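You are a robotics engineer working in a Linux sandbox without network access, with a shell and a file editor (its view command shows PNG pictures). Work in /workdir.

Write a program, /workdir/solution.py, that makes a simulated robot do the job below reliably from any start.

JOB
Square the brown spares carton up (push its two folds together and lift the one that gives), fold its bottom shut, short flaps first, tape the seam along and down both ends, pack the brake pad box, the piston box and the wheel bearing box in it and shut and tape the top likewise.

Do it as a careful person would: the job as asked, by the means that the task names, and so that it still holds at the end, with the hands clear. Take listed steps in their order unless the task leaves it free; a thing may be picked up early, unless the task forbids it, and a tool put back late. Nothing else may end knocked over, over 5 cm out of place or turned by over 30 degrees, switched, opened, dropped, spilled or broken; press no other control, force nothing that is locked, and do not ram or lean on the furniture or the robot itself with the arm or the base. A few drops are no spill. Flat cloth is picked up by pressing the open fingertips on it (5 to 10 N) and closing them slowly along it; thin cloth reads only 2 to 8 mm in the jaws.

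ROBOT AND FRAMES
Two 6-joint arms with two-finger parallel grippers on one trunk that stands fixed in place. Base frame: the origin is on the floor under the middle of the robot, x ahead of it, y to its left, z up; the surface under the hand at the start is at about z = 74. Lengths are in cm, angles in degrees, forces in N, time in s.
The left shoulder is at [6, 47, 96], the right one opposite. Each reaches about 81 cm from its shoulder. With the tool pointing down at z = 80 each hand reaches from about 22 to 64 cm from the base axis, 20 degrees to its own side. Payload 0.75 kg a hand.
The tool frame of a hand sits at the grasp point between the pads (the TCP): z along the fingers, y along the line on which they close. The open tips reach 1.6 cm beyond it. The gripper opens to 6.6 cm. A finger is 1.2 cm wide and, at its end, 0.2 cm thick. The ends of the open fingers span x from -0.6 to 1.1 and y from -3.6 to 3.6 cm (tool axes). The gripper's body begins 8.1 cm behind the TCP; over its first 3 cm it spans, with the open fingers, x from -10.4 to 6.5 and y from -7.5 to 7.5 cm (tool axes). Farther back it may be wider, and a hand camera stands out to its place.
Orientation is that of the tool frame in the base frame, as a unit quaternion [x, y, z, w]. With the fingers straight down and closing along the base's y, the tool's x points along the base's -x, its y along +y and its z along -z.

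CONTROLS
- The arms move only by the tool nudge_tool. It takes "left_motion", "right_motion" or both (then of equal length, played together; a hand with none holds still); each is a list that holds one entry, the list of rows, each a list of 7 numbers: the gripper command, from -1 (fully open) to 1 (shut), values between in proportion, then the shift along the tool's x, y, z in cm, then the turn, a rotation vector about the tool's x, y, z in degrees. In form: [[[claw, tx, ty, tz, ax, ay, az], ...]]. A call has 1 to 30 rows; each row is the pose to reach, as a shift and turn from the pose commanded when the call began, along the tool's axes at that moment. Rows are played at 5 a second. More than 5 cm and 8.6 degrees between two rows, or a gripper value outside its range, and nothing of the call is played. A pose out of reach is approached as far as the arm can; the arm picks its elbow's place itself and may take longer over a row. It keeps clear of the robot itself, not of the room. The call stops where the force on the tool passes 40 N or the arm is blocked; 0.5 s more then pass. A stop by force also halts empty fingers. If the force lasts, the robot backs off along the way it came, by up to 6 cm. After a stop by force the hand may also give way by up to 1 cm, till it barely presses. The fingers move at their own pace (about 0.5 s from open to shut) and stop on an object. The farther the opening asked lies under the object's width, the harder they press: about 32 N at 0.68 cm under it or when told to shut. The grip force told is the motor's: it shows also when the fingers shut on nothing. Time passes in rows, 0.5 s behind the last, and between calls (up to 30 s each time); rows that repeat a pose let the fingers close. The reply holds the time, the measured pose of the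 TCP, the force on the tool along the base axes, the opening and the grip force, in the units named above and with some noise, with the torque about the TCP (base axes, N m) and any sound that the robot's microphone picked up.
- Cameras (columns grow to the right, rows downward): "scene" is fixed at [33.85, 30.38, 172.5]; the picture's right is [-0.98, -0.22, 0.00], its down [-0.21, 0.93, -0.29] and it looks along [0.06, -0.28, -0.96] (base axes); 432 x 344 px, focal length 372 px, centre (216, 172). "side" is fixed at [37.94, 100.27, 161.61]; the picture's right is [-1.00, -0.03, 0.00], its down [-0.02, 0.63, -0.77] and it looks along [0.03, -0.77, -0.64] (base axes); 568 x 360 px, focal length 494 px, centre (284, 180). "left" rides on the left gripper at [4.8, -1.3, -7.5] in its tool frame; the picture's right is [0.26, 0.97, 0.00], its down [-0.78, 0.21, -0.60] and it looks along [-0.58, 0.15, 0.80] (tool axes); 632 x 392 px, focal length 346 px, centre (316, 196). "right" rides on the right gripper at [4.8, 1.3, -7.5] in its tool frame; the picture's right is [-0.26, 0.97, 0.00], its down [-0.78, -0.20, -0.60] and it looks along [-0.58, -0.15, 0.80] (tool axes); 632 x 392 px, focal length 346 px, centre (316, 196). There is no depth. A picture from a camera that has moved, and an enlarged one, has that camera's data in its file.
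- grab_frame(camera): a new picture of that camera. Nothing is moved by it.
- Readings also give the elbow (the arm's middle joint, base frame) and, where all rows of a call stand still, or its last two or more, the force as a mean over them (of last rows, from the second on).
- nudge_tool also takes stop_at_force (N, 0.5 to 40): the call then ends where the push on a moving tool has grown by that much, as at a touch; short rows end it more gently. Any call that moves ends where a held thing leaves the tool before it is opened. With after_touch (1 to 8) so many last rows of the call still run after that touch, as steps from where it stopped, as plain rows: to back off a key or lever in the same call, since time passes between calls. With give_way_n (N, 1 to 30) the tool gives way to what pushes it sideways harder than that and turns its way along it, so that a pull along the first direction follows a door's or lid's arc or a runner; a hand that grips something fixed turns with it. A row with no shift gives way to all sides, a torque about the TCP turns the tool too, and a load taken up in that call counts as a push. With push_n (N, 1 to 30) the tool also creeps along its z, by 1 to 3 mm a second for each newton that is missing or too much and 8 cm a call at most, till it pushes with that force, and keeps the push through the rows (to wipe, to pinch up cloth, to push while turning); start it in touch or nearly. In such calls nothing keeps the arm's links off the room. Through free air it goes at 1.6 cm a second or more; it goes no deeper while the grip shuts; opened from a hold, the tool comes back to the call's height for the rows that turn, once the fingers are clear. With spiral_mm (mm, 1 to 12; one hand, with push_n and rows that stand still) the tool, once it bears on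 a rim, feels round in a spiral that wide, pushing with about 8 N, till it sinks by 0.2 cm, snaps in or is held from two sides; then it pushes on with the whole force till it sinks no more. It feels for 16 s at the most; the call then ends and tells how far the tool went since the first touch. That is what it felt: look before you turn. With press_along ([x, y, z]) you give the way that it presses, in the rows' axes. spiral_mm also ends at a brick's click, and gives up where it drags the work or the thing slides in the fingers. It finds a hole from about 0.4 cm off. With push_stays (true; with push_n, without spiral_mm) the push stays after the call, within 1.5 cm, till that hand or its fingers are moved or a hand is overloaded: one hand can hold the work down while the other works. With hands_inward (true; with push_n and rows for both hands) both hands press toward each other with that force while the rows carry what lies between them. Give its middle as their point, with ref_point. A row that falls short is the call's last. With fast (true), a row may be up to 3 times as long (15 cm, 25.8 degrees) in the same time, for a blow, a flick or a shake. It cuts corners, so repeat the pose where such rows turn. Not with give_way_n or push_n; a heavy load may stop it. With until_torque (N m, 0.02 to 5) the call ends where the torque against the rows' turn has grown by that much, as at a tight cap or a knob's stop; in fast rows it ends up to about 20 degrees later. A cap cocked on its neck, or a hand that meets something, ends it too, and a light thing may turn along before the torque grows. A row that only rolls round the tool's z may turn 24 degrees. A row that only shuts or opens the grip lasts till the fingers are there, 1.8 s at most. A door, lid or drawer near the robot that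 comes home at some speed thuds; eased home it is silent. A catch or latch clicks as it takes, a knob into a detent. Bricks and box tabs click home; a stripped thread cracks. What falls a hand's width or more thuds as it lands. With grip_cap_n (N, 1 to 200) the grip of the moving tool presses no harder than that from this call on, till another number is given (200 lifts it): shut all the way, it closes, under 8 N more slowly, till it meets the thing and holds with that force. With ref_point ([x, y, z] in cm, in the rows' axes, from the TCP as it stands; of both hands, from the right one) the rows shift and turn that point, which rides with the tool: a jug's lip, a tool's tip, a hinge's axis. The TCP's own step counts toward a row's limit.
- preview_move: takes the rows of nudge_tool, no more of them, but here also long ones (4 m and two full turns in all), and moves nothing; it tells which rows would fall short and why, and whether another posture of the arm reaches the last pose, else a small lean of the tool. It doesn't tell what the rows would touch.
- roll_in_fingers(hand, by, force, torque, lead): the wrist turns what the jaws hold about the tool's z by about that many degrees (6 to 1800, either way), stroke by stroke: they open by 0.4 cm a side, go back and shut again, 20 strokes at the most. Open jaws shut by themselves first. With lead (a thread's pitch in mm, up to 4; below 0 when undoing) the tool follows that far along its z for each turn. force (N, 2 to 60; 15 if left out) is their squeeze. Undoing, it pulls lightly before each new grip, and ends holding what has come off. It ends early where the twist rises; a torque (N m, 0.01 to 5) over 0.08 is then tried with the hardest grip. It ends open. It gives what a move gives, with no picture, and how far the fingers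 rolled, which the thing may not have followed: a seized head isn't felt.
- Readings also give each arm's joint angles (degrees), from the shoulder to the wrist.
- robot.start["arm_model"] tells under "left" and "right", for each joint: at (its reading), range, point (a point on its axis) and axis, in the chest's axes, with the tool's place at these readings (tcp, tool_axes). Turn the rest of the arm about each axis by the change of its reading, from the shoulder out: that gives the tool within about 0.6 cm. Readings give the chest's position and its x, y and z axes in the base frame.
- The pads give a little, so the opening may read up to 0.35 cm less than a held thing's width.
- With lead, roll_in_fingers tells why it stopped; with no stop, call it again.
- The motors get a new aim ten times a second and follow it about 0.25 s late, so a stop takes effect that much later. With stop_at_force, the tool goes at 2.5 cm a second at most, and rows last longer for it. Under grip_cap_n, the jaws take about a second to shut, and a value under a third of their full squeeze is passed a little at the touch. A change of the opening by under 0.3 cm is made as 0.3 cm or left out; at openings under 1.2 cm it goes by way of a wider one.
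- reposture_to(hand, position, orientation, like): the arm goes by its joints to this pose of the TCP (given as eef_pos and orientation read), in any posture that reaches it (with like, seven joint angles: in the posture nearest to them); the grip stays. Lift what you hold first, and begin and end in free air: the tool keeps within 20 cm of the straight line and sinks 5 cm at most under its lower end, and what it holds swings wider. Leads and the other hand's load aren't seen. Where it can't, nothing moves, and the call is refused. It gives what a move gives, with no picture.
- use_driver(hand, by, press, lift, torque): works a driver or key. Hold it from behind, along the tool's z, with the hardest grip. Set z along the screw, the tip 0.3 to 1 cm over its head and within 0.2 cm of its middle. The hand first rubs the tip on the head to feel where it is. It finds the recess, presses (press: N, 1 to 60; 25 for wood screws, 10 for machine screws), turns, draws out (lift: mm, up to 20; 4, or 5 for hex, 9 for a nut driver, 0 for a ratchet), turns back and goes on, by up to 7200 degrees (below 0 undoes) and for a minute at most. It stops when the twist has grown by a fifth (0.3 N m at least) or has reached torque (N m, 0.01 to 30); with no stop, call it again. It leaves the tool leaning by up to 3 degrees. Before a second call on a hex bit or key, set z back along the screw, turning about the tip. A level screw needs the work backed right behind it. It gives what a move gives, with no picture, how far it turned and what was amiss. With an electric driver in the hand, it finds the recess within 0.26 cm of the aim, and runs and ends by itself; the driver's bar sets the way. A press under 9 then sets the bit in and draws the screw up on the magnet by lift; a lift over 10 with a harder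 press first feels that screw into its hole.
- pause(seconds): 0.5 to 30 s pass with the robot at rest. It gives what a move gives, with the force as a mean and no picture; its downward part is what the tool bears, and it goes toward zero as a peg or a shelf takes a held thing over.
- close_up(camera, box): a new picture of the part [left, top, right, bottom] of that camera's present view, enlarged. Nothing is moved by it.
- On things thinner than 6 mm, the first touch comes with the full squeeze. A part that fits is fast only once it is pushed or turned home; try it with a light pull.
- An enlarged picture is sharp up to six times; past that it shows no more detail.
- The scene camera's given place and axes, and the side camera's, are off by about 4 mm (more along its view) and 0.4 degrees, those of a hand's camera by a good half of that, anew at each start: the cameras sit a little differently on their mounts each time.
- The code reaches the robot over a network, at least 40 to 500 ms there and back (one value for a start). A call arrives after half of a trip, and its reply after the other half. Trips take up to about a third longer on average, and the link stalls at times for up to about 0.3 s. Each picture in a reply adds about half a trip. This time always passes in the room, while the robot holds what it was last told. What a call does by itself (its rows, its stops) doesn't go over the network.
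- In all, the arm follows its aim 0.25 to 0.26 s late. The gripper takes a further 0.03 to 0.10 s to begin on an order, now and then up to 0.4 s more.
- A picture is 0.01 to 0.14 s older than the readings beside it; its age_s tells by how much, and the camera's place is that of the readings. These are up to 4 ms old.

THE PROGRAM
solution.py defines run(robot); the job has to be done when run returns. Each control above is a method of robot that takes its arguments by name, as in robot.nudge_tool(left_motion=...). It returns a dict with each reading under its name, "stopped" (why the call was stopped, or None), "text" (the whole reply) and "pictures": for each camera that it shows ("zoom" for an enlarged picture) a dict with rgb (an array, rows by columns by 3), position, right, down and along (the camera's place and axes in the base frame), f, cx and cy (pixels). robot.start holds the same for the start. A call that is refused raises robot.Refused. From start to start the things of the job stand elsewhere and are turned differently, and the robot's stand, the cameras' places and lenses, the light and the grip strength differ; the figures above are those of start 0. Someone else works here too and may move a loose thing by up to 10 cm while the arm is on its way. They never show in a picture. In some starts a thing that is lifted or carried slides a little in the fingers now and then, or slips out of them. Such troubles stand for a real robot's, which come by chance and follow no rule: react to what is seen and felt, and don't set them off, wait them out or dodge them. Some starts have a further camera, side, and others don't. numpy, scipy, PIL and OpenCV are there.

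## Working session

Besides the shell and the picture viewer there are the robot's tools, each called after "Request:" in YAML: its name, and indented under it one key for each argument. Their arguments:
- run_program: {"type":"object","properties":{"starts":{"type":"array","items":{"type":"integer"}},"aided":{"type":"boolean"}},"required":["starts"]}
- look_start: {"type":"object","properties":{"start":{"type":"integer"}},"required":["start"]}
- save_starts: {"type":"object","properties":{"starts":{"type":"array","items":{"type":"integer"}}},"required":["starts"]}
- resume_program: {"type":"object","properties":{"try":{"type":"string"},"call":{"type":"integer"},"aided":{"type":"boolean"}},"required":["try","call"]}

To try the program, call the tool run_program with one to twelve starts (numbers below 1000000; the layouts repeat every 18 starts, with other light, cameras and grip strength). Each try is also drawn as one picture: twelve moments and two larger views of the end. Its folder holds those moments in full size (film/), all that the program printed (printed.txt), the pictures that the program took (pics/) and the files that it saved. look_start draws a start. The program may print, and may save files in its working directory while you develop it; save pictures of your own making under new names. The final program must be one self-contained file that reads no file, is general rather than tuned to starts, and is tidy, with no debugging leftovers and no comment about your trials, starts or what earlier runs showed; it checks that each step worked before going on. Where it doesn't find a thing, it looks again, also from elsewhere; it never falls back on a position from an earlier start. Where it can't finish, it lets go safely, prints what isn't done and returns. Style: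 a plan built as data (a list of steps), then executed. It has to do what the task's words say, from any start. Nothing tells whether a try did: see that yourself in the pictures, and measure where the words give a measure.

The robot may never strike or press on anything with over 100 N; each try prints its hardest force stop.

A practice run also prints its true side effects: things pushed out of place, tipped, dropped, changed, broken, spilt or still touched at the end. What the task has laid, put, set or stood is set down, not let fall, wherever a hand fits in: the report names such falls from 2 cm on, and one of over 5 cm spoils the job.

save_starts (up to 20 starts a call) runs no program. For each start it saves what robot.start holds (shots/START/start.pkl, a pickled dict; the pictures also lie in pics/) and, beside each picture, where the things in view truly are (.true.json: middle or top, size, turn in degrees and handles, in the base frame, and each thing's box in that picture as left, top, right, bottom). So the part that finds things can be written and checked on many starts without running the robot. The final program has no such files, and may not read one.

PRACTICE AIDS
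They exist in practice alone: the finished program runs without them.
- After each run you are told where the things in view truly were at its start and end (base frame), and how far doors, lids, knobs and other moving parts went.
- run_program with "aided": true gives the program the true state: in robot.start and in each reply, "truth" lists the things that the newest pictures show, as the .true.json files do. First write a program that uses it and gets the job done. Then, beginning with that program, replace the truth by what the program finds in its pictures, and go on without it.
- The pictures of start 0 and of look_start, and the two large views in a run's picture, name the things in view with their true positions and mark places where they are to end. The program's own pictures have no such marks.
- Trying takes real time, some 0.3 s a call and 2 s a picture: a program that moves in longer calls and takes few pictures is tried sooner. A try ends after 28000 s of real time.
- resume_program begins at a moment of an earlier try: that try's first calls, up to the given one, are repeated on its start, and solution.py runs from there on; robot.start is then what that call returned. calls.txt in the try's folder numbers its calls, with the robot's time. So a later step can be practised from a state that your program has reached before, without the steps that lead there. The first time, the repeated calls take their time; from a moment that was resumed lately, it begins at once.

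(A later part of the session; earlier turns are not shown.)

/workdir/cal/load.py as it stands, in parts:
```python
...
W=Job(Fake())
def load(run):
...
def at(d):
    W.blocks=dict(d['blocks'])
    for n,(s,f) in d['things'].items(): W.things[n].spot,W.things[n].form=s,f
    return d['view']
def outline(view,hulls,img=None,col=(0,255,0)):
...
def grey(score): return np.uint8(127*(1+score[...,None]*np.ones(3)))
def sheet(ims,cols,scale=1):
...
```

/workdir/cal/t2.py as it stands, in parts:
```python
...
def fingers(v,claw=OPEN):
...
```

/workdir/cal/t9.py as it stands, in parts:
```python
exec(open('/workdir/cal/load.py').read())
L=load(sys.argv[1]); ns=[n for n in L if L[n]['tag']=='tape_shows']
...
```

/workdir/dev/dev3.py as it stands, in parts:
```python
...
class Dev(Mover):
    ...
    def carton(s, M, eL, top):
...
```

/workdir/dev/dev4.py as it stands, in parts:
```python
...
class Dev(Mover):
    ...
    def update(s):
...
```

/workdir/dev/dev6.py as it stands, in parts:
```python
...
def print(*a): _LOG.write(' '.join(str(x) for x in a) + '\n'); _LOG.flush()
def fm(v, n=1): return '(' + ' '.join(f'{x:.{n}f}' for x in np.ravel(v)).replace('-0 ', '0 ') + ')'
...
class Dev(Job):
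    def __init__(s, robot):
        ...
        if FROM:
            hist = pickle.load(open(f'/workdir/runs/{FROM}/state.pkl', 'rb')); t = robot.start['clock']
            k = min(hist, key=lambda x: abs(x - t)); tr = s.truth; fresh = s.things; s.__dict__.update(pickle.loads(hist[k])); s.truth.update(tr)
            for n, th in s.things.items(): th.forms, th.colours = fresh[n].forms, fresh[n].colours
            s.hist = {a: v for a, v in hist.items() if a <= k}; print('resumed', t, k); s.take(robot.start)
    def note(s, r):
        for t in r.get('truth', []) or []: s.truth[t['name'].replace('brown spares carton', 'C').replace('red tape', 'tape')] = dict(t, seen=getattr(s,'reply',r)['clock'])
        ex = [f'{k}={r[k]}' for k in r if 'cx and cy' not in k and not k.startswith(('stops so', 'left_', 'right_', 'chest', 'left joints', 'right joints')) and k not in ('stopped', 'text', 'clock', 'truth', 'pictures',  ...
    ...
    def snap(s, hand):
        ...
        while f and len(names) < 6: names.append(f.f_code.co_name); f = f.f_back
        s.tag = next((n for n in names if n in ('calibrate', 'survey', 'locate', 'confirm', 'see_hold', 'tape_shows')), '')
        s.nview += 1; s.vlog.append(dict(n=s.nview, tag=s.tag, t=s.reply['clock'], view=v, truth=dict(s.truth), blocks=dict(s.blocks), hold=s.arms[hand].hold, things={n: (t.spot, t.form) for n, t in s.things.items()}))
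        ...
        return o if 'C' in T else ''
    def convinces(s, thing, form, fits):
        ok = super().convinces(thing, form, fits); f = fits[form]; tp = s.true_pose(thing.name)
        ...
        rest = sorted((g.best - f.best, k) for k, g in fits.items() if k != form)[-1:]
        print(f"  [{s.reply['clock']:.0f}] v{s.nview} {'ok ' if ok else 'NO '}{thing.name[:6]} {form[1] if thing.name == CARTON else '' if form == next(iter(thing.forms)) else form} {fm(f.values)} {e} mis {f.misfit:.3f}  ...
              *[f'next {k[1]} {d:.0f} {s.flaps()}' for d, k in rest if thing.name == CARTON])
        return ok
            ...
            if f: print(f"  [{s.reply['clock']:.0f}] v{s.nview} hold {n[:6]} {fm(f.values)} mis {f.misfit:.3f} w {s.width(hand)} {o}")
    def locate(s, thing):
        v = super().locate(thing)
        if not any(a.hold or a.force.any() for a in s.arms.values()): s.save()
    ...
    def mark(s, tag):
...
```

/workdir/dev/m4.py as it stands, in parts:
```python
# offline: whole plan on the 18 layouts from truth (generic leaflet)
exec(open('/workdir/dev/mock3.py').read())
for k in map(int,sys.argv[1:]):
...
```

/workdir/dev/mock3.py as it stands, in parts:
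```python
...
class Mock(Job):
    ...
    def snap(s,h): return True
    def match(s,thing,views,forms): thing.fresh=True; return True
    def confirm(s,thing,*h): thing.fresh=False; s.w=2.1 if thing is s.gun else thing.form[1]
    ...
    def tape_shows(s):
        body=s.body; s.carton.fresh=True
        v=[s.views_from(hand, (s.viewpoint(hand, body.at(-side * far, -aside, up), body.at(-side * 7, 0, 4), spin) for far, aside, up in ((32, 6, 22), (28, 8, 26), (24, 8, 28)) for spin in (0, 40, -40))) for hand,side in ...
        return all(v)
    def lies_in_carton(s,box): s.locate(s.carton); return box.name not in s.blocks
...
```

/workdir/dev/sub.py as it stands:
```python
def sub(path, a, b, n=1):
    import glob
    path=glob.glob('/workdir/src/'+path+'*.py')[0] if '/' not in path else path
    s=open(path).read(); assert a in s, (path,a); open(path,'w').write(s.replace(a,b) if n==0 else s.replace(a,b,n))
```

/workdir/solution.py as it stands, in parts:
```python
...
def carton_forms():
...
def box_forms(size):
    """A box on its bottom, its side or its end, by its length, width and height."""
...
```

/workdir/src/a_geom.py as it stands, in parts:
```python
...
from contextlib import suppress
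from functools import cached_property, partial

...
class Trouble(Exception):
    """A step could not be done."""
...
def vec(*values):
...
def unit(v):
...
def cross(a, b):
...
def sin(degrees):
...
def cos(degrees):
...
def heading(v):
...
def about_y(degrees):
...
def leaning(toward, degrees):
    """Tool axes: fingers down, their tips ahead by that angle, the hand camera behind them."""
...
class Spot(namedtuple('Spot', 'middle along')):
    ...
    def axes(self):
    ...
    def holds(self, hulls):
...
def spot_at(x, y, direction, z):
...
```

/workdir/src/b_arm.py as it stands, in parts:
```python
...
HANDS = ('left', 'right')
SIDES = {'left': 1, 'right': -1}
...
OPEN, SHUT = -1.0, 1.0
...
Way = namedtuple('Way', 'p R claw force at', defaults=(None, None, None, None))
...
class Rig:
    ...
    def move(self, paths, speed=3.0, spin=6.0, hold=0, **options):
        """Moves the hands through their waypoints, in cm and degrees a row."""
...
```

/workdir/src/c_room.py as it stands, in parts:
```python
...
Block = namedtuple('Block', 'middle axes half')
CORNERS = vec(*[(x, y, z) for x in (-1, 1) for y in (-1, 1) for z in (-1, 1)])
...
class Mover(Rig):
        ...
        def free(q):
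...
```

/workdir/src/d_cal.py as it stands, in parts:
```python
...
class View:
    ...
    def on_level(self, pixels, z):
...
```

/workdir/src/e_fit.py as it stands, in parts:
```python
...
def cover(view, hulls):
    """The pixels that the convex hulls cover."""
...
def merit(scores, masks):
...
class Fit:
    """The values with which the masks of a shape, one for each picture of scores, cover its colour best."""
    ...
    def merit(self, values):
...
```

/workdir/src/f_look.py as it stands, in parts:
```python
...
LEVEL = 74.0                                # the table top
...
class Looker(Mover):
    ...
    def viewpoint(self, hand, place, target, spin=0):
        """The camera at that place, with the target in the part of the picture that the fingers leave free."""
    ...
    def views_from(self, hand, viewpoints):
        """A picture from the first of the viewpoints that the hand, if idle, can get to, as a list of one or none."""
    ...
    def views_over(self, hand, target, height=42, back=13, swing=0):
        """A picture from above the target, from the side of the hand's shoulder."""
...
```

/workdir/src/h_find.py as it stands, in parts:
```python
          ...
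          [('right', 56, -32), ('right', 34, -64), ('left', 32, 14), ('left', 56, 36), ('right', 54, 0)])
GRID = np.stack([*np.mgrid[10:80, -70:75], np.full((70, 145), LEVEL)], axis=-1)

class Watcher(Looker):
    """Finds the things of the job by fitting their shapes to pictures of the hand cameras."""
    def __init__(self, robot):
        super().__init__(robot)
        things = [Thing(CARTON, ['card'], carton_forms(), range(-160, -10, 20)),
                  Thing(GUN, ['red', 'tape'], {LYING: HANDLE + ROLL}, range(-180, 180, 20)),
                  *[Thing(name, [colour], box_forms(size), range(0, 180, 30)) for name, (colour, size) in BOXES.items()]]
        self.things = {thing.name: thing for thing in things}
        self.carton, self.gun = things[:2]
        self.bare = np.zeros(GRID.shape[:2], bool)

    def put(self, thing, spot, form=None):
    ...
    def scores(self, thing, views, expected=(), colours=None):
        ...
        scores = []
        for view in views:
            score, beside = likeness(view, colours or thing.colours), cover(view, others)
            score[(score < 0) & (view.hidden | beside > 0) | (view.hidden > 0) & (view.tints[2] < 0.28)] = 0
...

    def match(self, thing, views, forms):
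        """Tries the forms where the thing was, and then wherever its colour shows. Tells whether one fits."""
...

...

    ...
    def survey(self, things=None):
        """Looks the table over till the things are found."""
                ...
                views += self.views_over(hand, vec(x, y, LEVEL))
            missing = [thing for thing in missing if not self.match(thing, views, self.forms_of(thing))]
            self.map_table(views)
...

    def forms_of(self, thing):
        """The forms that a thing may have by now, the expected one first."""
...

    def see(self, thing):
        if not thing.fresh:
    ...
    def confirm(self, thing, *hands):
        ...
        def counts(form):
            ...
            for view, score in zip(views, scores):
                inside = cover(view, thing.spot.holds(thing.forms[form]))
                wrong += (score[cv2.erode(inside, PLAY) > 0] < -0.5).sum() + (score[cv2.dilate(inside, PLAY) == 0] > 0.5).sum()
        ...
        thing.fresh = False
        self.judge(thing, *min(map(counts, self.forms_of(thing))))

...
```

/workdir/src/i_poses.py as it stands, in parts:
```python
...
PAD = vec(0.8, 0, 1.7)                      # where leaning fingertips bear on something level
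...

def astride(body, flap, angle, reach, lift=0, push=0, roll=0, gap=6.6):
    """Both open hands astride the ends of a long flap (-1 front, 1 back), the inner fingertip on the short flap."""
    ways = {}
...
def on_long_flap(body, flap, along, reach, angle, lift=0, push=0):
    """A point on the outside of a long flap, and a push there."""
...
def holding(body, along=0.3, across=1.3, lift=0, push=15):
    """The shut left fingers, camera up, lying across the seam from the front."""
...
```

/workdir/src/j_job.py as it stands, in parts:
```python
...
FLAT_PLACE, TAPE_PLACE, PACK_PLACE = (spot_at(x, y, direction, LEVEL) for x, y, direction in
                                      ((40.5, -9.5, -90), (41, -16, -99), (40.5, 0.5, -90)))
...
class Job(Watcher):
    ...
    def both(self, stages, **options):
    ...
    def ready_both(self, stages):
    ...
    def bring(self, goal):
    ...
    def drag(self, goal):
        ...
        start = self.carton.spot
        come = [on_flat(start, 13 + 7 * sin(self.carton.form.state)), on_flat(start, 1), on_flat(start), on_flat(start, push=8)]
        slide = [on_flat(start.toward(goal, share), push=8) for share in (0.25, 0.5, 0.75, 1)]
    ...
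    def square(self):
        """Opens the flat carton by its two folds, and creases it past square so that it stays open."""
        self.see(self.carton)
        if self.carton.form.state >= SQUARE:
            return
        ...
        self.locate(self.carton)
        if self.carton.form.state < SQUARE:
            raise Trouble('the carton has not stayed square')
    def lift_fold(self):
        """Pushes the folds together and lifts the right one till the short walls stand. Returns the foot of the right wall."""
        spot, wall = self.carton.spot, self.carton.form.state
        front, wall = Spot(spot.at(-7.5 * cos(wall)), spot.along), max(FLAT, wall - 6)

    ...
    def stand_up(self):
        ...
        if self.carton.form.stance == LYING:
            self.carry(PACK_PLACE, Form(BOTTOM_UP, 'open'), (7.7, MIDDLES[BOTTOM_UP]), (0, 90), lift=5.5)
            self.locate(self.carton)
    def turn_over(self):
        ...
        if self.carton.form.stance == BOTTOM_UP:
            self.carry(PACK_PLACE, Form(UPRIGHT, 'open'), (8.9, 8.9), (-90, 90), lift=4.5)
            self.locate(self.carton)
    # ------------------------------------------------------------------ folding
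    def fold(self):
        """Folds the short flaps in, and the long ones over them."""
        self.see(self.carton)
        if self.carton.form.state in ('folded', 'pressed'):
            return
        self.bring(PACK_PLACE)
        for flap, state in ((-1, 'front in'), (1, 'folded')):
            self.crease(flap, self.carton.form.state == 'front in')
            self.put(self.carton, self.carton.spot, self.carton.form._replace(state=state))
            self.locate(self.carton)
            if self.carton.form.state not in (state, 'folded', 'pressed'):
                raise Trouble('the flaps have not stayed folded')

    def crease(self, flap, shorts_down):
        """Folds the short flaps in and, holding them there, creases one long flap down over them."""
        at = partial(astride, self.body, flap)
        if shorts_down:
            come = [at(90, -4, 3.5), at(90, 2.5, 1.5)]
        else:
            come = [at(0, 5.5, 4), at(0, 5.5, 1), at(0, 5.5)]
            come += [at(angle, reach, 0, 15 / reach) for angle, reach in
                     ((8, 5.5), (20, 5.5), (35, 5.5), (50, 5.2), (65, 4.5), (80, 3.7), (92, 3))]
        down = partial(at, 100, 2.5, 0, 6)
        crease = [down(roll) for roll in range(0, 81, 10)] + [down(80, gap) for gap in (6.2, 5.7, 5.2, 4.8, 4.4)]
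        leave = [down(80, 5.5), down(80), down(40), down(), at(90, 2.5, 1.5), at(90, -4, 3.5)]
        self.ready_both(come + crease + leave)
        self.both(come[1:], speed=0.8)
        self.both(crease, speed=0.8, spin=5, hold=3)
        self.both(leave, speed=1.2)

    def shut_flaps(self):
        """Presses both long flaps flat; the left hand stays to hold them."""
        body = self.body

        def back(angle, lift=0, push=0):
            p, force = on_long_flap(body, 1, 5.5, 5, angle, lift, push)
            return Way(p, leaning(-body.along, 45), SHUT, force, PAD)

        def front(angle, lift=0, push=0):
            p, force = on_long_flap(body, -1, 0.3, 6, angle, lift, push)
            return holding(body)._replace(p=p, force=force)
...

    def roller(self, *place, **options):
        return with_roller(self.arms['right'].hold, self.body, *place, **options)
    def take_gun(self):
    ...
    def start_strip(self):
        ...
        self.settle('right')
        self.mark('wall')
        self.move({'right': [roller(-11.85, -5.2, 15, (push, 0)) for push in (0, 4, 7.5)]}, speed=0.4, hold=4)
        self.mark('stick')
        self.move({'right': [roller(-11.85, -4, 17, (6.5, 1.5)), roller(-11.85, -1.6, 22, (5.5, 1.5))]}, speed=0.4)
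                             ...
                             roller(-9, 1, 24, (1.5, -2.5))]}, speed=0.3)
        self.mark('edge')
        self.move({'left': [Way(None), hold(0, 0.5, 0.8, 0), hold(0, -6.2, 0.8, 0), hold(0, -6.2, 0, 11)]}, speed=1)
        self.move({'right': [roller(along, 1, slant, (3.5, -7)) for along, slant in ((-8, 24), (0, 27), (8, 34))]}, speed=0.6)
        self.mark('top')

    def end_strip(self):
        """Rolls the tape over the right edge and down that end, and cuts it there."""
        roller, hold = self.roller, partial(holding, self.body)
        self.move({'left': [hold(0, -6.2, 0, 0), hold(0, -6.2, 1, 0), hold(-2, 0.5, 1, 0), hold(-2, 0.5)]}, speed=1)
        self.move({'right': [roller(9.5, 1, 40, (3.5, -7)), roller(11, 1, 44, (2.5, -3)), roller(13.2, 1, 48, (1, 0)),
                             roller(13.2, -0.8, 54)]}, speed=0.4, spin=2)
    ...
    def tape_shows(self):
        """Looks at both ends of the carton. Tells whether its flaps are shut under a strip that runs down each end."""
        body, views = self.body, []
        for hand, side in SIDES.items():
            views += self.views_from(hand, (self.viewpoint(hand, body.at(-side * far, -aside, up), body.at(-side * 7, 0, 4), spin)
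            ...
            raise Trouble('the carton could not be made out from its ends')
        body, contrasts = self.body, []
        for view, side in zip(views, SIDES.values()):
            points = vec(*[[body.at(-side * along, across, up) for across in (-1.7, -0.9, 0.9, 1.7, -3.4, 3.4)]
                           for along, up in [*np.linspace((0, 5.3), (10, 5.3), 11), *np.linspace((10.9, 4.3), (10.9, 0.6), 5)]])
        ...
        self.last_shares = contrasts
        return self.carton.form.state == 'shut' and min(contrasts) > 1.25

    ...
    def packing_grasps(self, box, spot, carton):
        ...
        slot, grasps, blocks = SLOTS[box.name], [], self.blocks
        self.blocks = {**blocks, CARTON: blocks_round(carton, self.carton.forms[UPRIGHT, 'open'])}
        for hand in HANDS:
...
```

```bash
cd /workdir && mkdir -p old/src_100 && cp src/*.py old/src_100/ && cat > src/g_things.py <<'EOF'

# --------------------------------------------------------------------------- the things of the job
CARTON, GUN, BRAKE, PISTON, BEARING = 'carton', 'tape gun', 'brake pad box', 'piston box', 'wheel bearing box'
BOXES = {BRAKE: ('red', (9, 5, 3)), PISTON: ('blue', (7.5, 5.4, 5.2)), BEARING: ('yellow', (8, 4.6, 2.8))}
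LYING, BOTTOM_UP, UPRIGHT = 'lying', 'bottom up', 'upright'
MIDDLES = {BOTTOM_UP: 12.55, UPRIGHT: 5.35}         # height of the middle of the standing carton's walls
FLAT, SQUARE = 2, 68                                # the angle between the walls: of the flat carton, and the least that will do
CREASED, PRESSED = 28, 51                           # to where a flap springs back, from creasing and from lying flat

# The gun lies on its side plate. Its axes run from the handle to the roller, to the side of the roll, and up.
GUN_MASS, GUN_MIDDLE, ROLLER = 0.4, vec(11, 1.5, 2.9), vec(23.75, -3.55, 2.9)
HANDLE = [CORNERS * (6.5, 1, 1.6) + (0.5, 0, 2.9), CORNERS * (0.75, 1, 0.85) + (6.25, 0, 1.15)]
PLATE = vec(*[(u, v, w) for u, v in ((5.5, -1.3), (5.5, 4), (20, 4), (22, -2.7)) for w in (0, 0.3)])
ROLL = [vec(*[(u, v, w) for u, v in outline for w in (0.5, 5.3)]) for outline in
        ([(13 + 5 * cos(a), 2.95 + 5 * sin(a)) for a in range(0, 360, 15)], [(16.6, 6.4), (23, -4.2)])]

# The carton's stance, the angle between its walls, and the angles by which its upper flaps are folded in.
Form = namedtuple('Form', 'stance wall shorts front back', defaults=(90, 0, 0, 0))


class Thing:
    """Something of the job, as it was last seen. Its form is what may differ about its shape, a list of convex hulls."""
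    directions = range(-180, 180, 20)

    def __init__(self, name, colours, form):
        self.name, self.colours, self.form, self.spot = name, colours, form, None
        self.fresh = False                  # whether it was left alone since it was seen

    @property
    def shape(self):
        return self.shape_of(self.form)


class Carton(Thing):
    directions = range(-160, -10, 20)

    @staticmethod
    @lru_cache(None)
    def shape_of(form):
        slant = 7.5 * vec(cos(form.wall), sin(form.wall), 0)
        folds = [-10.5 * X - slant, 10.5 * X - slant, 10.5 * X + slant, -10.5 * X + slant]
        panels = []
        for k, (upper, half) in enumerate(((form.front, 5.05), (form.shorts, 4.7), (form.back, 5.05), (form.shorts, 4.7))):
            start, end = folds[k], folds[(k + 1) % 4]
            along = unit(end - start)
            out = cross(along, Z)
            panels.append([fold + up * half * Z + face * out for fold in (start, end) for up in (-1, 1) for face in (0, 0.35)])
            for up, angle in ((1, upper), (-1, 90 * (form.stance == UPRIGHT))):
                flap, normal = up * Z * cos(angle) - out * sin(angle), up * Z * sin(angle) + out * cos(angle)
                panels.append([edge + 0.17 * out + up * half * Z + reach * flap + face * normal
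                               for edge in (start + 0.1 * along, end - 0.1 * along) for reach in (0, 7.5) for face in (-0.17, 0.17)])
        if form.stance == LYING:
            return np.array(panels)[..., [0, 2, 1]] + (0.35 + slant[1]) * Z
        return np.array(panels) + MIDDLES[form.stance] * Z

    @staticmethod
    def variants(form):
        if form.stance == LYING:
            return [form._replace(wall=wall) for wall in (FLAT, 12, 22, 32, 44, 56, 68, 80, 90)]
        changes = [dict.fromkeys(flaps, angle) for flaps in (['front'], ['back'], ['front', 'back']) for angle in (0, CREASED, PRESSED, 90)]
        changes += [{'shorts': angle} for angle in (0, PRESSED, 85)]
        changes += [{'wall': wall} for wall in (45, 60, 72, 82, 90, 100) if form.stance == BOTTOM_UP]
        return [form._replace(**change) for change in changes]


class Gun(Thing):
    balls = vec(*[(u, 0, 2.9, 1.9) for u in (-4.5, -1.5, 1.5, 4.5)], (8, 0, 1.4, 2.6), (17, -1, 1.4, 2.6), (20, -2, 1.4, 2.2),
                *[(13 + 2.6 * cos(a), 2.95 + 2.6 * sin(a), 2.9, 3.2) for a in range(0, 360, 60)],
                *[(23, -3, w, 1.7) for w in (1.3, 2.9, 4.5)])

    def shape_of(self, form):
        return HANDLE + ROLL

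    def variants(self, form):
        return []


class Box(Thing):
    """Its form is its length, width and height as it stands: on its bottom, its side or its end."""
    directions = range(0, 180, 30)

    @property
    def balls(self):
        length, width, height = self.form
        return vec(*[(u * length, 0, height / 2, math.hypot(width, height) / 2) for u in (-0.3, 0, 0.3)])

    def shape_of(self, form):
        return [(CORNERS + Z) * form / 2]

    def variants(self, form):
        length, width, height = BOXES[self.name][1]
        return [(length, width, height), (width, height, length)] + [(length, height, width)] * (width - height > 0.5)


class Hold(namedtuple('Hold', 'thing origin axes')):
    """How a thing sits in the fingers: its own origin and axes in the tool's."""

    def points(self, own):
        return self.origin + own @ self.axes.T

    def moved(self, x, z, swing):
        return Hold(self.thing, vec(x, 0, z) + about_y(swing) @ self.origin, about_y(swing) @ self.axes)

    @property
    def pivot(self):
        """The angle by which the thing hangs from the fingers."""
        return heading((-self.axes[0, 0], self.axes[2, 0]))

    @cached_property
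    def balls(self):
        return np.c_[self.points(self.thing.balls[:, :3]), self.thing.balls[:, 3]]


def blocks_round(spot, hulls):
    return [Block(spot.at(*(hull.max(0) + hull.min(0)) / 2), spot.axes, np.ptp(hull, axis=0) / 2) for hull in hulls]
EOF
cat > tmp/ed.py <<'EOF'
exec(open('/workdir/dev/sub.py').read())
sub('a_','from functools import cached_property, partial','from functools import cached_property, lru_cache, partial')
sub('h_','''        things = [Thing(CARTON, ['card'], carton_forms(), range(-160, -10, 20)),
                  Thing(GUN, ['red', 'tape'], {LYING: HANDLE + ROLL}, range(-180, 180, 20)),
                  *[Thing(name, [colour], box_forms(size), range(0, 180, 30)) for name, (colour, size) in BOXES.items()]]
        self.things = {thing.name: thing for thing in things}
        self.carton, self.gun = things[:2]
''','''        self.carton, self.gun = Carton(CARTON, ['card'], Form(LYING, FLAT)), Gun(GUN, ['red', 'tape'], LYING)
        boxes = [Box(name, [colour], size) for name, (colour, size) in BOXES.items()]
        self.things = {thing.name: thing for thing in (self.carton, self.gun, *boxes)}
''')
s=open('/workdir/src/h_find.py').read()
a=s.index('    def match('); b=s.index('    def convinces(')
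s=s[:a]+'''    def match(self, thing, views):
        """Fits a thing where it was, and then wherever its colour shows. Tells whether it was found."""
        scores = self.scores(thing, views)

        def masks(form, x, y, direction):
            return [cover(view, spot_at(x, y, direction, LEVEL).holds(thing.shape_of(form))) for view in views]

        def guesses():
            if thing.spot:
                yield *thing.spot.middle[:2], heading(thing.spot.along)
            middle = LEVEL + np.vstack(thing.shape)[:, 2].mean()
            yield from sorted(((*view.on_level(patch[None], middle)[0, :2], direction) for view, score in zip(views, scores)
                               for patch in patches(score) for direction in thing.directions),
                              key=lambda guess: -merit(scores, masks(thing.form, *guess)))[:4]

        for guess in guesses():
            form, best, fits = None, thing.form, {thing.form: Fit(scores, partial(masks, thing.form), guess, (1, 1, 4))}
            while best != form:
                form, values = best, fits[best].values
                others = sorted(set(thing.variants(form)) - set(fits), key=lambda other: -merit(scores, masks(other, *values)))
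                fits.update({other: Fit(scores, partial(masks, other), values, (0.5, 0.5, 2)) for other in others[:3]})
                best = max(fits, key=lambda other: fits[other].best + CLEARLY * (other == form))
            if self.convinces(thing, form, fits):
                self.put(thing, spot_at(*fits[form].values, LEVEL), form)
                thing.fresh = True
                return True
        return False

'''+s[b:]
a=s.index('    def forms_of('); b=s.index('    def see(')
s=s[:a]+'''    def locate(self, thing, more=()):
        """Looks at a thing from above, and elsewhere if it is not there. Returns the views."""
        hands = HANDS if thing is self.carton else ['left' if thing.spot.middle[1] > 0 else 'right']
        for swing, height in ((0, 40), (-35, 46)):
            target = thing.spot.at(*np.vstack(thing.shape).mean(0))
            views = [view for hand in hands for view in self.views_over(hand, target, height, 15, swing * SIDES[hand])]
            if views and self.match(thing, [*views, *more]):
                return views
        return self.survey([thing])

'''+s[b:]
s=s.replace('self.match(thing, views, self.forms_of(thing))','self.match(thing, views)')
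s=s.replace('thing.spot.holds(thing.forms[form])','thing.spot.holds(thing.shape_of(form))').replace('map(counts, self.forms_of(thing))','map(counts, [thing.form, *thing.variants(thing.form)])')
s=s.replace('''GRID = np''','''CLEARLY = 150                               # pixels by which another form has to fit better
GRID = np''')
open('/workdir/src/h_find.py','w').write(s)

sub('j_','sin(self.carton.form.state)','sin(self.carton.form.wall)',0)
sub('j_','self.carton.form.state >= SQUARE','self.carton.form.wall >= SQUARE')
sub('j_','self.carton.form.state < SQUARE','self.carton.form.wall < SQUARE')
sub('j_','self.carton.spot, self.carton.form.state\n','self.carton.spot, self.carton.form.wall\n')
sub('j_',"Form(BOTTOM_UP, 'open')","Form(BOTTOM_UP)")
sub('j_',"Form(UPRIGHT, 'open')","Form(UPRIGHT)")
sub('j_',"self.carton.forms[UPRIGHT, 'open']","Carton.shape_of(Form(UPRIGHT))")
s=open('/workdir/src/j_job.py').read()
a=s.index('    def fold('); b=s.index('    def roller(')
s=s[:a]+'''    def fold(self):
        """Folds the short flaps in, and the long ones over them."""
        self.see(self.carton)
        for flaps, crease in (('shorts', self.crease_shorts), ('front', partial(self.crease, -1)), ('back', partial(self.crease, 1))):
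            if not getattr(self.carton.form, flaps):
                self.bring(PACK_PLACE)
                crease()
                self.locate(self.carton)
                if not getattr(self.carton.form, flaps):
                    raise Trouble('the flaps have not stayed folded')

    def reshape(self, **angles):
        self.put(self.carton, self.carton.spot, self.carton.form._replace(**angles))

    def crease_shorts(self):
        """Folds both short flaps in at once under spread fingertips, which keep the carton square."""
        at = partial(on_short_flaps, self.body, 0)
        come = [at(0, 5.5, 4.5), at(0, 5.5, 1.5), at(0, 5.5)]
        crease = [at(angle, reach, 0, 15 / reach) for angle, reach in
                  ((5, 5.5), (20, 5.5), (35, 5.5), (50, 5.2), (65, 4.7), (80, 4.3), (95, 4), (105, 4))]
        leave = [at(90, 4), at(65, 4, 1), at(45, 3, 2), at(90, -4, 4.5)]
        self.ready_both(come + crease + leave)
        self.both(come[1:2], speed=0.8)
        self.both(come[2:] + crease[:2], speed=0.3)
        self.mark('shorts20')
        self.both(crease[2:], speed=0.6, hold=5)
        self.mark('shorts')
        self.both(leave, speed=1.2)
        self.reshape(shorts=PRESSED)

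    def crease(self, flap):
        """Holds the short flaps down and creases one long flap over them."""
        at, shorts = partial(on_short_flaps, self.body, flap), self.carton.form.shorts
        come = [at(90, -4, 4), at(shorts, 3.3, 1.5), at(shorts + 5, 3.3), at(92, 2.8, 0, 4)]
        down = partial(at, 100, 2.5, 0, 6)
        crease = [down(roll) for roll in range(0, 81, 10)] + [down(80, gap) for gap in (6.2, 5.7, 5.2, 4.8, 4.4)]
        leave = [down(80, 5.5), down(80), down(40), down(), at(90, 2.5, 1.5), at(90, -4, 3.5)]
        self.ready_both(come + crease + leave)
        self.both(come[1:], speed=0.7)
        self.mark('astride')
        self.both(crease, speed=0.8, spin=5, hold=3)
        self.both(leave, speed=1.2)
        self.reshape(wall=90, shorts=85, **{'front' if flap < 0 else 'back': CREASED})

    def shut_flaps(self):
        """Presses both long flaps flat at once; the left hand stays to hold them."""
        body = self.body

        def at(angle, lift=0, push=0):
            (left, down), (right, force) = (on_long_flap(body, flap, along, 5.5, angle, lift, push) for flap, along in ((-1, 0), (1, 3)))
            return {'left': holding(body)._replace(p=left, force=down), 'right': Way(right, leaning(-body.along, 45), SHUT, force, PAD)}

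        come = [at(25, 4), at(28, 0.8)]
        press = [at(angle, 0, push) for angle, push in ((31, 0.5), (40, 1.3), (52, 2.3), (65, 3.3), (78, 4), (90, 5))]
        hold = [holding(body, lift=0.5, push=3), holding(body, push=8), holding(body)]
        leave = [at(90, lift)['right'] for lift in (0, 3, 8)]
        self.ready_both(come + press + [{'left': left, 'right': right} for left, right in zip(hold, leave)])
        self.both(come[1:], speed=1.2)
        self.both(press, speed=0.6)
        self.mark('pressed')
        self.move({'left': hold}, speed=0.6, hold=1)
        self.move({'right': leave}, speed=1.5)
        self.reshape(front=90, back=90)
        self.locate(self.carton, self.end_views())
        if not self.is_shut:
            raise Trouble('the flaps are not held shut')

    @property
    def is_shut(self):
        return self.carton.form.front == self.carton.form.back == 90

    def end_views(self):
        """Low pictures of the carton's ends by the hands that are free."""
        body = self.body
        return [view for hand, side in SIDES.items() for view in self.views_from(
            hand, (self.viewpoint(hand, body.at(-side * far, -aside, up), body.at(-side * 7, 0, 4), spin)
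                   for far, aside, up in ((32, 6, 22), (28, 8, 26), (24, 8, 28)) for spin in (0, 40, -40)))]

    # ------------------------------------------------------------------ taping
    def tape(self):
        """Lays one strip up one end, along the seam and down the other end."""
        if self.is_shut and self.tape_shows():
            return
        self.see(self.gun)
        self.bring(TAPE_PLACE)
        self.shut_flaps()
        self.take_gun()
        self.start_strip()
        self.end_strip()
        self.return_gun()
        self.move({'left': [holding(self.body, -2, 0.5, 0, 0), holding(self.body, -2, 0, 9, 0)]}, speed=1.5)
        if not self.tape_shows():
            raise Trouble('the tape does not hold the seam and both ends')

'''+s[b:]
a=s.index("        body, views = self.body, []\n"); b=s.index('        body, contrasts = self.body, []')
s=s[:a]+'''        views = self.end_views()
        self.locate(self.carton, views)
'''+s[b:]
s=s.replace('''        for view, side in zip(views, SIDES.values()):
            points = vec(*[[body.at(-side * along''','''        for view in views:
            points = vec(*[[body.at(-view.arm.side * along''')
s=s.replace("return self.carton.form.state == 'shut' and min(contrasts) > 1.25","return self.is_shut and len(views) == 2 and min(contrasts) > 1.25")
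s=s.replace('''        self.mark('wall')
''','''        self.mark('wall')
        self.heard = ''
''')
s=s.replace('''        self.mark('edge')
''','''        self.mark('edge')
        self.check_tape()
''')
s=s.replace('''        self.mark('top')
''','''        self.mark('top')
        self.check_tape()

    def check_tape(self):
        if 'rip' not in self.heard or 'snap' in self.heard:
            raise Trouble('the tape has torn' if 'snap' in self.heard else 'the tape has not stuck')
''')
open('/workdir/src/j_job.py','w').write(s)
sub('i_','''def astride(body, flap, angle, reach, lift=0, push=0, roll=0, gap=6.6):
    """Both open hands astride the ends of a long flap (-1 front, 1 back), the inner fingertip on the short flap."""''',
'''def on_short_flaps(body, flap, angle, reach, lift=0, push=0, roll=0, gap=6.6):
    """The open hands on the short flaps: with both fingertips (flap 0), or astride a long flap (-1 front, 1 back)."""''')
# dev
sub('/workdir/dev/dev6.py','''s.__dict__.update(pickle.loads(hist[k])); s.truth.update(tr)
            for n, th in s.things.items(): th.forms, th.colours = fresh[n].forms, fresh[n].colours
''','''s.__dict__.update(pickle.loads(hist[k])); s.truth.update(tr)
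            for n, th in s.things.items():
                th.__class__ = type(fresh[n]); th.colours = fresh[n].colours
                if n == CARTON and isinstance(th.form.wall, str): th.form = Form(th.form.stance, 90, *{'open': (0, 0, 0), 'front in': (85, 28, 0), 'folded': (85, 28, 28), 'pressed': (85, 51, 51), 'shut': (85, 90, 90)}[th.form.wall])
''')
sub('/workdir/dev/dev6.py','''{form[1] if thing.name == CARTON else '' if form == next(iter(thing.forms)) else form}''','''{fm(form[1:], 0) if thing.name == CARTON else '' if form == thing.form else form}''')
sub('/workdir/dev/dev6.py',"f'next {k[1]} {d:.0f} {s.flaps()}'","f'next {fm(k[1:], 0)} {d:.0f} {s.flaps()}'")
sub('/workdir/dev/dev6.py','''    def locate(s, thing):
        v = super().locate(thing)''','''    def locate(s, thing, more=()):
        v = super().locate(thing, more)''')
sub('/workdir/dev/dev6.py',"'see_hold', 'tape_shows')","'see_hold', 'end_views')")
sub('/workdir/dev/mock3.py','def match(s,thing,views,forms)','def match(s,thing,views)')
sub('/workdir/dev/mock3.py','''        body=s.body; s.carton.fresh=True
        v=[s.views_from(hand, (s.viewpoint(hand, body.at(-side * far, -aside, up), body.at(-side * 7, 0, 4), spin) for far, aside, up in ((32, 6, 22), (28, 8, 26), (24, 8, 28)) for spin in (0, 40, -40))) for hand,side in SIDES.items()]
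        return all(v)''','''        v=s.end_views(); s.locate(s.carton); return len(v)==2
    def check_tape(s): pass''')
sub('/workdir/cal/load.py','''W.things[n].spot,W.things[n].form=s,f''','''
        if n==CARTON and isinstance(f.wall,str): f=Form(f.stance, 90, *{'open': (0, 0, 0), 'shorts in':(51,0,0),'front in': (85, 28, 0), 'folded': (85, 28, 28), 'pressed': (85, 51, 51), 'shut': (85, 90, 90)}[f.wall])
        W.things[n].spot,W.things[n].form=s,f''')
EOF
python3 tmp/ed.py && grep -n "state" src/*.py; cat > cal/t6.py <<'EOF'
exec(open('/workdir/cal/load.py').read())
def conv(s,thing,form,fits):
    f=fits[form]; rest=sorted((round(g.best-f.best),k[1:]) for k,g in fits.items() if k!=form)[-2:]
    print('  ',thing.form[1:],'->',form[1:],fm(f.values),'mis %.3f'%f.misfit,rest,len(fits)); return True
Watcher.convinces=conv
for run in sys.argv[1:]:
    L=load(run); ns=sorted(L); last=None
    for n in ns:
        d=L[n]
        if d['tag'] in('locate','tape_shows') and L.get(n-1,{}).get('tag')==d['tag'] and n-1!=last and d['view'].arm.name=='right' and L[n-1]['view'].arm.name=='left' or n==56 and run=='091_start4':
            last=n; v=[at(L[n-1]),at(d)] if n!=56 or run!='091_start4' else [at(d)]; T=d['truth']; t=time.time()
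            print(run,n,[round(T.get('C '+k,{'now':-99})['now']) for k in ['left wall']+[f'{a} {e} flap' for e in('bottom','top') for a in('left','front','back')]],end='')
            W.match(W.carton,v)
    print('t',time.time()-t)
EOF
python3 cal/t6.py 088_start0 091_start1 091_start4 089_start0 2>&1 | cut -c1-200
```

```text
088_start0 25 [2, 0, 0, 0, 0, 0, 0]   (2, 0, 0, 0) -> (2, 0, 0, 0) (42.3 -10.8 -94.3) mis 0.006 [(-7875, (22, 0, 0, 0)), (-3868, (12, 0, 0, 0))] 4
088_start0 29 [78, 0, 0, 0, 0, 0, 0]   (80, 0, 0, 0) -> (80, 0, 0, 0) (42.7 -5.0 -94.8) mis 0.032 [(-3907, (90, 0, 0, 0)), (-1261, (68, 0, 0, 0))] 4
088_start0 33 [86, 0, 0, 0, 0, 0, 0]   (90, 0, 0, 0) -> (82, 0, 0, 0) (40.3 0.6 -90.5) mis 0.028 [(-4342, (82, 0, 0, 28)), (-412, (90, 0, 0, 0))] 7
088_start0 37 [88, 88, 27, -2, 0, -1, 2]   (90, 85, 28, 0) -> (90, 85, 28, 0) (40.3 0.7 -90.8) mis 0.014 [(-887, (90, 85, 51, 0)), (4, (90, 51, 28, 0))] 4
088_start0 41 [88, 88, 27, 29, 0, 2, -1]   (90, 85, 28, 28) -> (90, 85, 28, 90) (40.2 0.7 -90.6) mis 0.011 [(-1111, (90, 85, 28, 28)), (-632, (90, 85, 28, 51))] 7
088_start0 45 [90, 84, 27, 27, 0, 1, 0]   (90, 85, 28, 28) -> (90, 85, 28, 28) (40.6 -16.1 -100.4) mis 0.017 [(-272, (90, 85, 90, 90)), (149, (90, 85, 28, 90))] 4
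088_start0 49 [90, 84, 27, 27, 0, 1, 0]   (90, 85, 90, 90) -> (90, 85, 28, 90) (40.6 -16.1 -100.3) mis 0.014 [(-280, (90, 85, 51, 90)), (-120, (90, 85, 28, 28))] 7
088_start0 51 [90, 84, 27, 27, 0, 1, 0]   (90, 85, 90, 90) -> (82, 85, 28, 28) (40.6 -15.1 -100.9) mis 0.020 [(-1361, (82, 85, 28, 90)), (-460, (90, 85, 28, 28))] 10
088_start0 58 [90, 87, 51, 52, 0, 1, 1]   (90, 85, 90, 90) -> (90, 85, 51, 51) (38.0 -16.1 -101.7) mis 0.003 [(-368, (90, 85, 90, 51)), (-105, (90, 85, 51, 90))] 7
088_start0 60 [90, 87, 51, 52, 0, 1, 1]   (90, 85, 90, 90) -> (100, 85, 51, 51) (37.7 -17.2 -100.4) mis 0.035 [(-284, (90, 85, 51, 51)), (-220, (82, 85, 51, 51))] 10
088_start0 65 [90, 87, 51, 51, 0, 1, 1]   (90, 85, 90, 90) -> (90, 85, 51, 51) (40.7 -16.1 -101.1) mis 0.004 [(-431, (90, 85, 90, 51)), (-88, (90, 85, 51, 90))] 7
088_start0 69 [90, 87, 51, 51, 0, 1, 1]   (90, 85, 90, 90) -> (90, 85, 51, 51) (40.7 -16.1 -101.1) mis 0.004 [(-431, (90, 85, 90, 51)), (-104, (90, 85, 51, 90))] 7
088_start0 71 [90, 87, 51, 51, 0, 1, 1]   (90, 85, 90, 90) -> (100, 85, 51, 51) (40.3 -17.1 -99.5) mis 0.038 [(-173, (90, 85, 51, 51)), (-145, (82, 85, 51, 51))] 10
t 0.839747428894043
091_start1 22 [2, 0, 0, 0, 0, 0, 0]   (2, 0, 0, 0) -> (2, 0, 0, 0) (46.0 -12.1 -82.3) mis 0.000 [(-7536, (22, 0, 0, 0)), (-3118, (12, 0, 0, 0))] 4
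091_start1 33 [2, 0, 0, 0, 0, 0, 0]   (2, 0, 0, 0) -> (2, 0, 0, 0) (42.0 -10.3 -89.4) mis 0.000 [(-7027, (22, 0, 0, 0)), (-2965, (12, 0, 0, 0))] 4
091_start1 37 [30, 0, 0, 0, 0, 1, 0]   (2, 0, 0, 0) -> (32, 0, 0, 0) (37.4 -7.3 -78.9) mis 0.005 [(-8295, (44, 0, 0, 0)), (-6663, (22, 0, 0, 0))] 7
091_start1 41 [78, 0, 0, 0, 0, 1, 0]   (80, 0, 0, 0) -> (80, 0, 0, 0) (36.5 -2.7 -78.8) mis 0.007 [(-5218, (68, 0, 0, 0)), (-3981, (90, 0, 0, 0))] 4
091_start1 45 [86, 0, 0, 0, 0, 0, 1]   (90, 0, 0, 0) -> (90, 0, 0, 0) (41.0 0.6 -89.6) mis 0.018 [(-3737, (100, 0, 0, 0)), (-477, (82, 0, 0, 0))] 4
091_start1 50 [61, -1, 1, -12, 0, 3, -4]   (90, 0, 0, 0) -> (90, 0, 0, 0) (69.5 41.5 -150.0) mis 1.000 [(0, (90, 0, 90, 0)), (0, (90, 0, 90, 90))] 4
091_start1 52 [61, -1, 1, -12, 0, 3, -4]   (90, 0, 0, 0) -> (90, 0, 90, 90) (51.9 -38.9 -23.7) mis 0.215 [(1, (90, 0, 28, 90)), (1, (90, 0, 90, 51))] 7
091_start1 64 [61, -1, 1, -12, 0, 3, -4]   (90, 0, 0, 0) -> (90, 0, 0, 0) (50.0 -36.1 -112.5) mis 0.276 [(1, (90, 0, 90, 0)), (1, (90, 0, 90, 90))] 4
091_start1 66 [61, -1, 1, -12, 0, 3, -4]   (90, 0, 0, 0) -> (90, 0, 90, 90) (52.0 -38.8 -23.4) mis 0.215 [(2, (90, 0, 28, 90)), (2, (90, 0, 90, 51))] 7
t 0.6277718544006348
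091_start4 28 [2, 0, 0, 0, 0, 0, 0]   (2, 0, 0, 0) -> (2, 0, 0, 0) (41.8 -10.5 -91.3) mis 0.003 [(-8290, (22, 0, 0, 0)), (-3952, (12, 0, 0, 0))] 4
091_start4 32 [19, 0, 1, 0, 0, 1, -1]   (2, 0, 0, 0) -> (22, 0, 0, 0) (43.8 -7.9 -88.1) mis 0.006 [(-6248, (32, 0, 0, 0)), (-3543, (12, 0, 0, 0))] 7
091_start4 36 [77, 0, 1, 0, 0, 0, -1]   (80, 0, 0, 0) -> (80, 0, 0, 0) (43.5 -2.9 -86.9) mis 0.011 [(-3625, (68, 0, 0, 0)), (-3384, (90, 0, 0, 0))] 4
091_start4 40 [86, 0, 1, 0, 0, 1, -1]   (90, 0, 0, 0) -> (90, 0, 0, 0) (40.6 0.4 -90.8) mis 0.036 [(-5384, (100, 0, 0, 0)), (-223, (82, 0, 0, 0))] 4
091_start4 44 [88, 87, 30, -2, 0, 0, 2]   (90, 85, 28, 0) -> (90, 85, 28, 0) (40.5 0.6 -90.1) mis 0.008 [(-1097, (90, 85, 51, 0)), (85, (90, 51, 28, 0))] 4
091_start4 48 [90, 84, 30, 29, 0, 2, 0]   (90, 85, 28, 28) -> (90, 85, 28, 90) (40.4 0.7 -91.1) mis 0.011 [(-842, (90, 85, 28, 28)), (-781, (90, 85, 28, 51))] 7
091_start4 53 [90, 84, 30, 29, 0, 1, 0]   (90, 85, 28, 28) -> (90, 85, 28, 28) (41.1 -16.1 -97.8) mis 0.023 [(-662, (90, 85, 51, 28)), (-589, (90, 85, 28, 90))] 4
091_start4 56 [88, 90, 90, 30, 0, 0, -1]   (90, 85, 90, 90) -> (90, 85, 90, 28) (37.9 -15.2 -110.5) mis 0.011 [(-235, (90, 85, 51, 28)), (-168, (90, 85, 90, 90))] 7
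091_start4 62 [87, 89, 53, -6, 0, 0, 2]   (90, 85, 90, 90) -> (90, 85, 90, 28) (29.4 -10.7 -45.7) mis 0.226 [(-381, (90, 85, 51, 28)), (-98, (90, 51, 90, 28))] 7
091_start4 64 [87, 89, 53, -6, 0, 0, 2]   (90, 85, 90, 90) -> (100, 85, 90, 90) (29.8 -11.2 -43.8) mis 0.253 [(-797, (90, 85, 90, 28)), (-85, (100, 85, 51, 90))] 7
091_start4 66 [87, 89, 53, -6, 0, 0, 2]   (90, 85, 90, 90) -> (90, 85, 90, 28) (29.3 -10.3 -47.2) mis 0.222 [(-171, (90, 51, 90, 28)), (-123, (90, 0, 90, 28))] 7
091_start4 68 [87, 89, 53, -6, 0, 0, 2]   (90, 85, 90, 90) -> (90, 0, 90, 90) (29.2 -10.0 -48.2) mis 0.236 [(-619, (90, 0, 90, 51)), (-171, (100, 85, 90, 90))] 7
t 0.7089247703552246
089_start0 45 [90, 84, 27, 27, 0, 1, 0]   (90, 85, 28, 28) -> (90, 85, 28, 28) (40.6 -16.1 -101.0) mis 0.017 [(-316, (90, 85, 51, 28)), (94, (90, 85, 28, 90))] 4
089_start0 53 [90, 90, 90, 90, 0, -1, 2]   (90, 85, 90, 90) -> (90, 85, 90, 90) (40.3 -16.2 -102.6) mis 0.006 [(-822, (90, 85, 90, 51)), (-4, (82, 85, 90, 90))] 4
089_start0 55 [90, 90, 90, 90, 0, -1, 2]   (90, 85, 90, 90) -> (90, 85, 90, 90) (40.3 -16.1 -102.4) mis 0.010 [(-780, (90, 85, 90, 51)), (-44, (82, 85, 90, 90))] 4
089_start0 64 [90, 90, 90, 90, 0, -1, 2]   (90, 85, 90, 90) -> (90, 85, 90, 90) (40.7 -16.4 -103.4) mis 0.008 [(-1145, (90, 85, 51, 90)), (-792, (90, 85, 90, 51))] 4
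089_start0 68 [90, 90, 90, 90, 1, -1, 1]   (90, 0, 0, 0) -> (90, 0, 51, 0) (40.8 0.4 -90.5) mis 0.014 [(-90, (90, 0, 28, 0)), (-1, (90, 0, 90, 0))] 7
089_start0 70 [90, 90, 90, 90, 1, -1, 1]   (90, 0, 0, 0) -> (90, 0, 51, 0) (40.8 0.5 -90.5) mis 0.023 [(-85, (90, 0, 28, 0)), (-1, (90, 0, 90, 0))] 7
089_start0 75 [90, 90, 90, 90, 1, -1, 1]   (90, 0, 0, 0) -> (90, 0, 28, 0) (40.8 0.5 -90.7) mis 0.020 [(-9, (90, 0, 51, 0)), (-9, (90, 0, 90, 0))] 7
089_start0 77 [90, 90, 90, 90, 1, -1, 1]   (90, 0, 0, 0) -> (90, 0, 28, 0) (40.8 0.5 -90.5) mis 0.021 [(-32, (90, 0, 51, 0)), (-32, (90, 0, 90, 0))] 7
089_start0 82 [90, 90, 90, 90, 1, -1, 1]   (90, 0, 0, 0) -> (90, 0, 28, 0) (40.8 0.5 -90.7) mis 0.024 [(-81, (90, 0, 90, 0)), (-80, (90, 0, 51, 0))] 7
089_start0 84 [90, 90, 90, 90, 1, -1, 1]   (90, 0, 0, 0) -> (90, 0, 28, 0) (40.8 0.5 -90.7) mis 0.021 [(-68, (90, 0, 90, 0)), (-67, (90, 0, 51, 0))] 7
089_start0 89 [90, 90, 90, 90, 1, -1, 1]   (90, 0, 0, 0) -> (90, 0, 28, 0) (40.8 0.5 -90.6) mis 0.022 [(-77, (90, 0, 51, 0)), (-77, (90, 0, 90, 0))] 7
089_start0 93 [90, 90, 90, 90, 84, -1, 26]   (90, 85, 28, 0) -> (90, 85, 28, 0) (40.8 0.5 -90.8) mis 0.006 [(-732, (90, 85, 90, 0)), (-24, (90, 51, 28, 0))] 4
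089_start0 97 [90, 90, 90, 90, 84, 26, 26]   (90, 85, 28, 28) -> (90, 85, 28, 28) (40.8 0.5 -90.5) mis 0.005 [(-600, (90, 85, 90, 90)), (65, (90, 85, 28, 90))] 4
089_start0 102 [90, 90, 90, 90, 84, 26, 26]   (90, 85, 28, 28) -> (90, 85, 28, 28) (39.4 -15.5 -100.9) mis 0.003 [(-832, (90, 85, 28, 90)), (-697, (90, 51, 28, 28))] 4
089_start0 110 [90, 90, 90, 90, 90, 90, 90]   (90, 85, 90, 90) -> (90, 85, 90, 90) (39.0 -15.5 -102.9) mis 0.031 [(-1485, (90, 85, 51, 90)), (-722, (90, 85, 90, 51))] 4
089_start0 112 [90, 90, 90, 90, 90, 90, 90]   (90, 85, 90, 90) -> (90, 85, 90, 90) (39.0 -15.6 -102.5) mis 0.040 [(-1617, (90, 85, 51, 90)), (-669, (90, 85, 90, 51))] 4
089_start0 121 [90, 90, 90, 90, 90, 90, 90]   (90, 85, 90, 90) -> (90, 85, 90, 90) (39.1 -16.1 -102.4) mis 0.037 [(-1508, (90, 85, 51, 90)), (-663, (90, 85, 90, 51))] 4
t 0.38263678550720215
```

```bash
cd /workdir && cat > tmp/t.py <<'EOF'
exec(open('/workdir/cal/load.py').read())
ims=[]
for run,ns,form,sp in (('088_start0',(40,41),Form(BOTTOM_UP,90,85,28,28),(40,.7,-90.9)),('089_start0',(67,68),Form(UPRIGHT),(40.9,.5,-90.6)),('091_start4',(47,48),Form(BOTTOM_UP,90,85,28,28),(40.2,.7,-91.2))):
    L=load(run)
    for n in ns:
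        v=at(L[n]); h=spot_at(*sp,74).holds(Carton.shape_of(form))
        ims+=[outline(v,h),outline(v,h,grey(W.scores(W.carton,[v])[0]))]
sheet(ims,4,0.7)
EOF
python3 tmp/t.py
```

```text
(no output)
```

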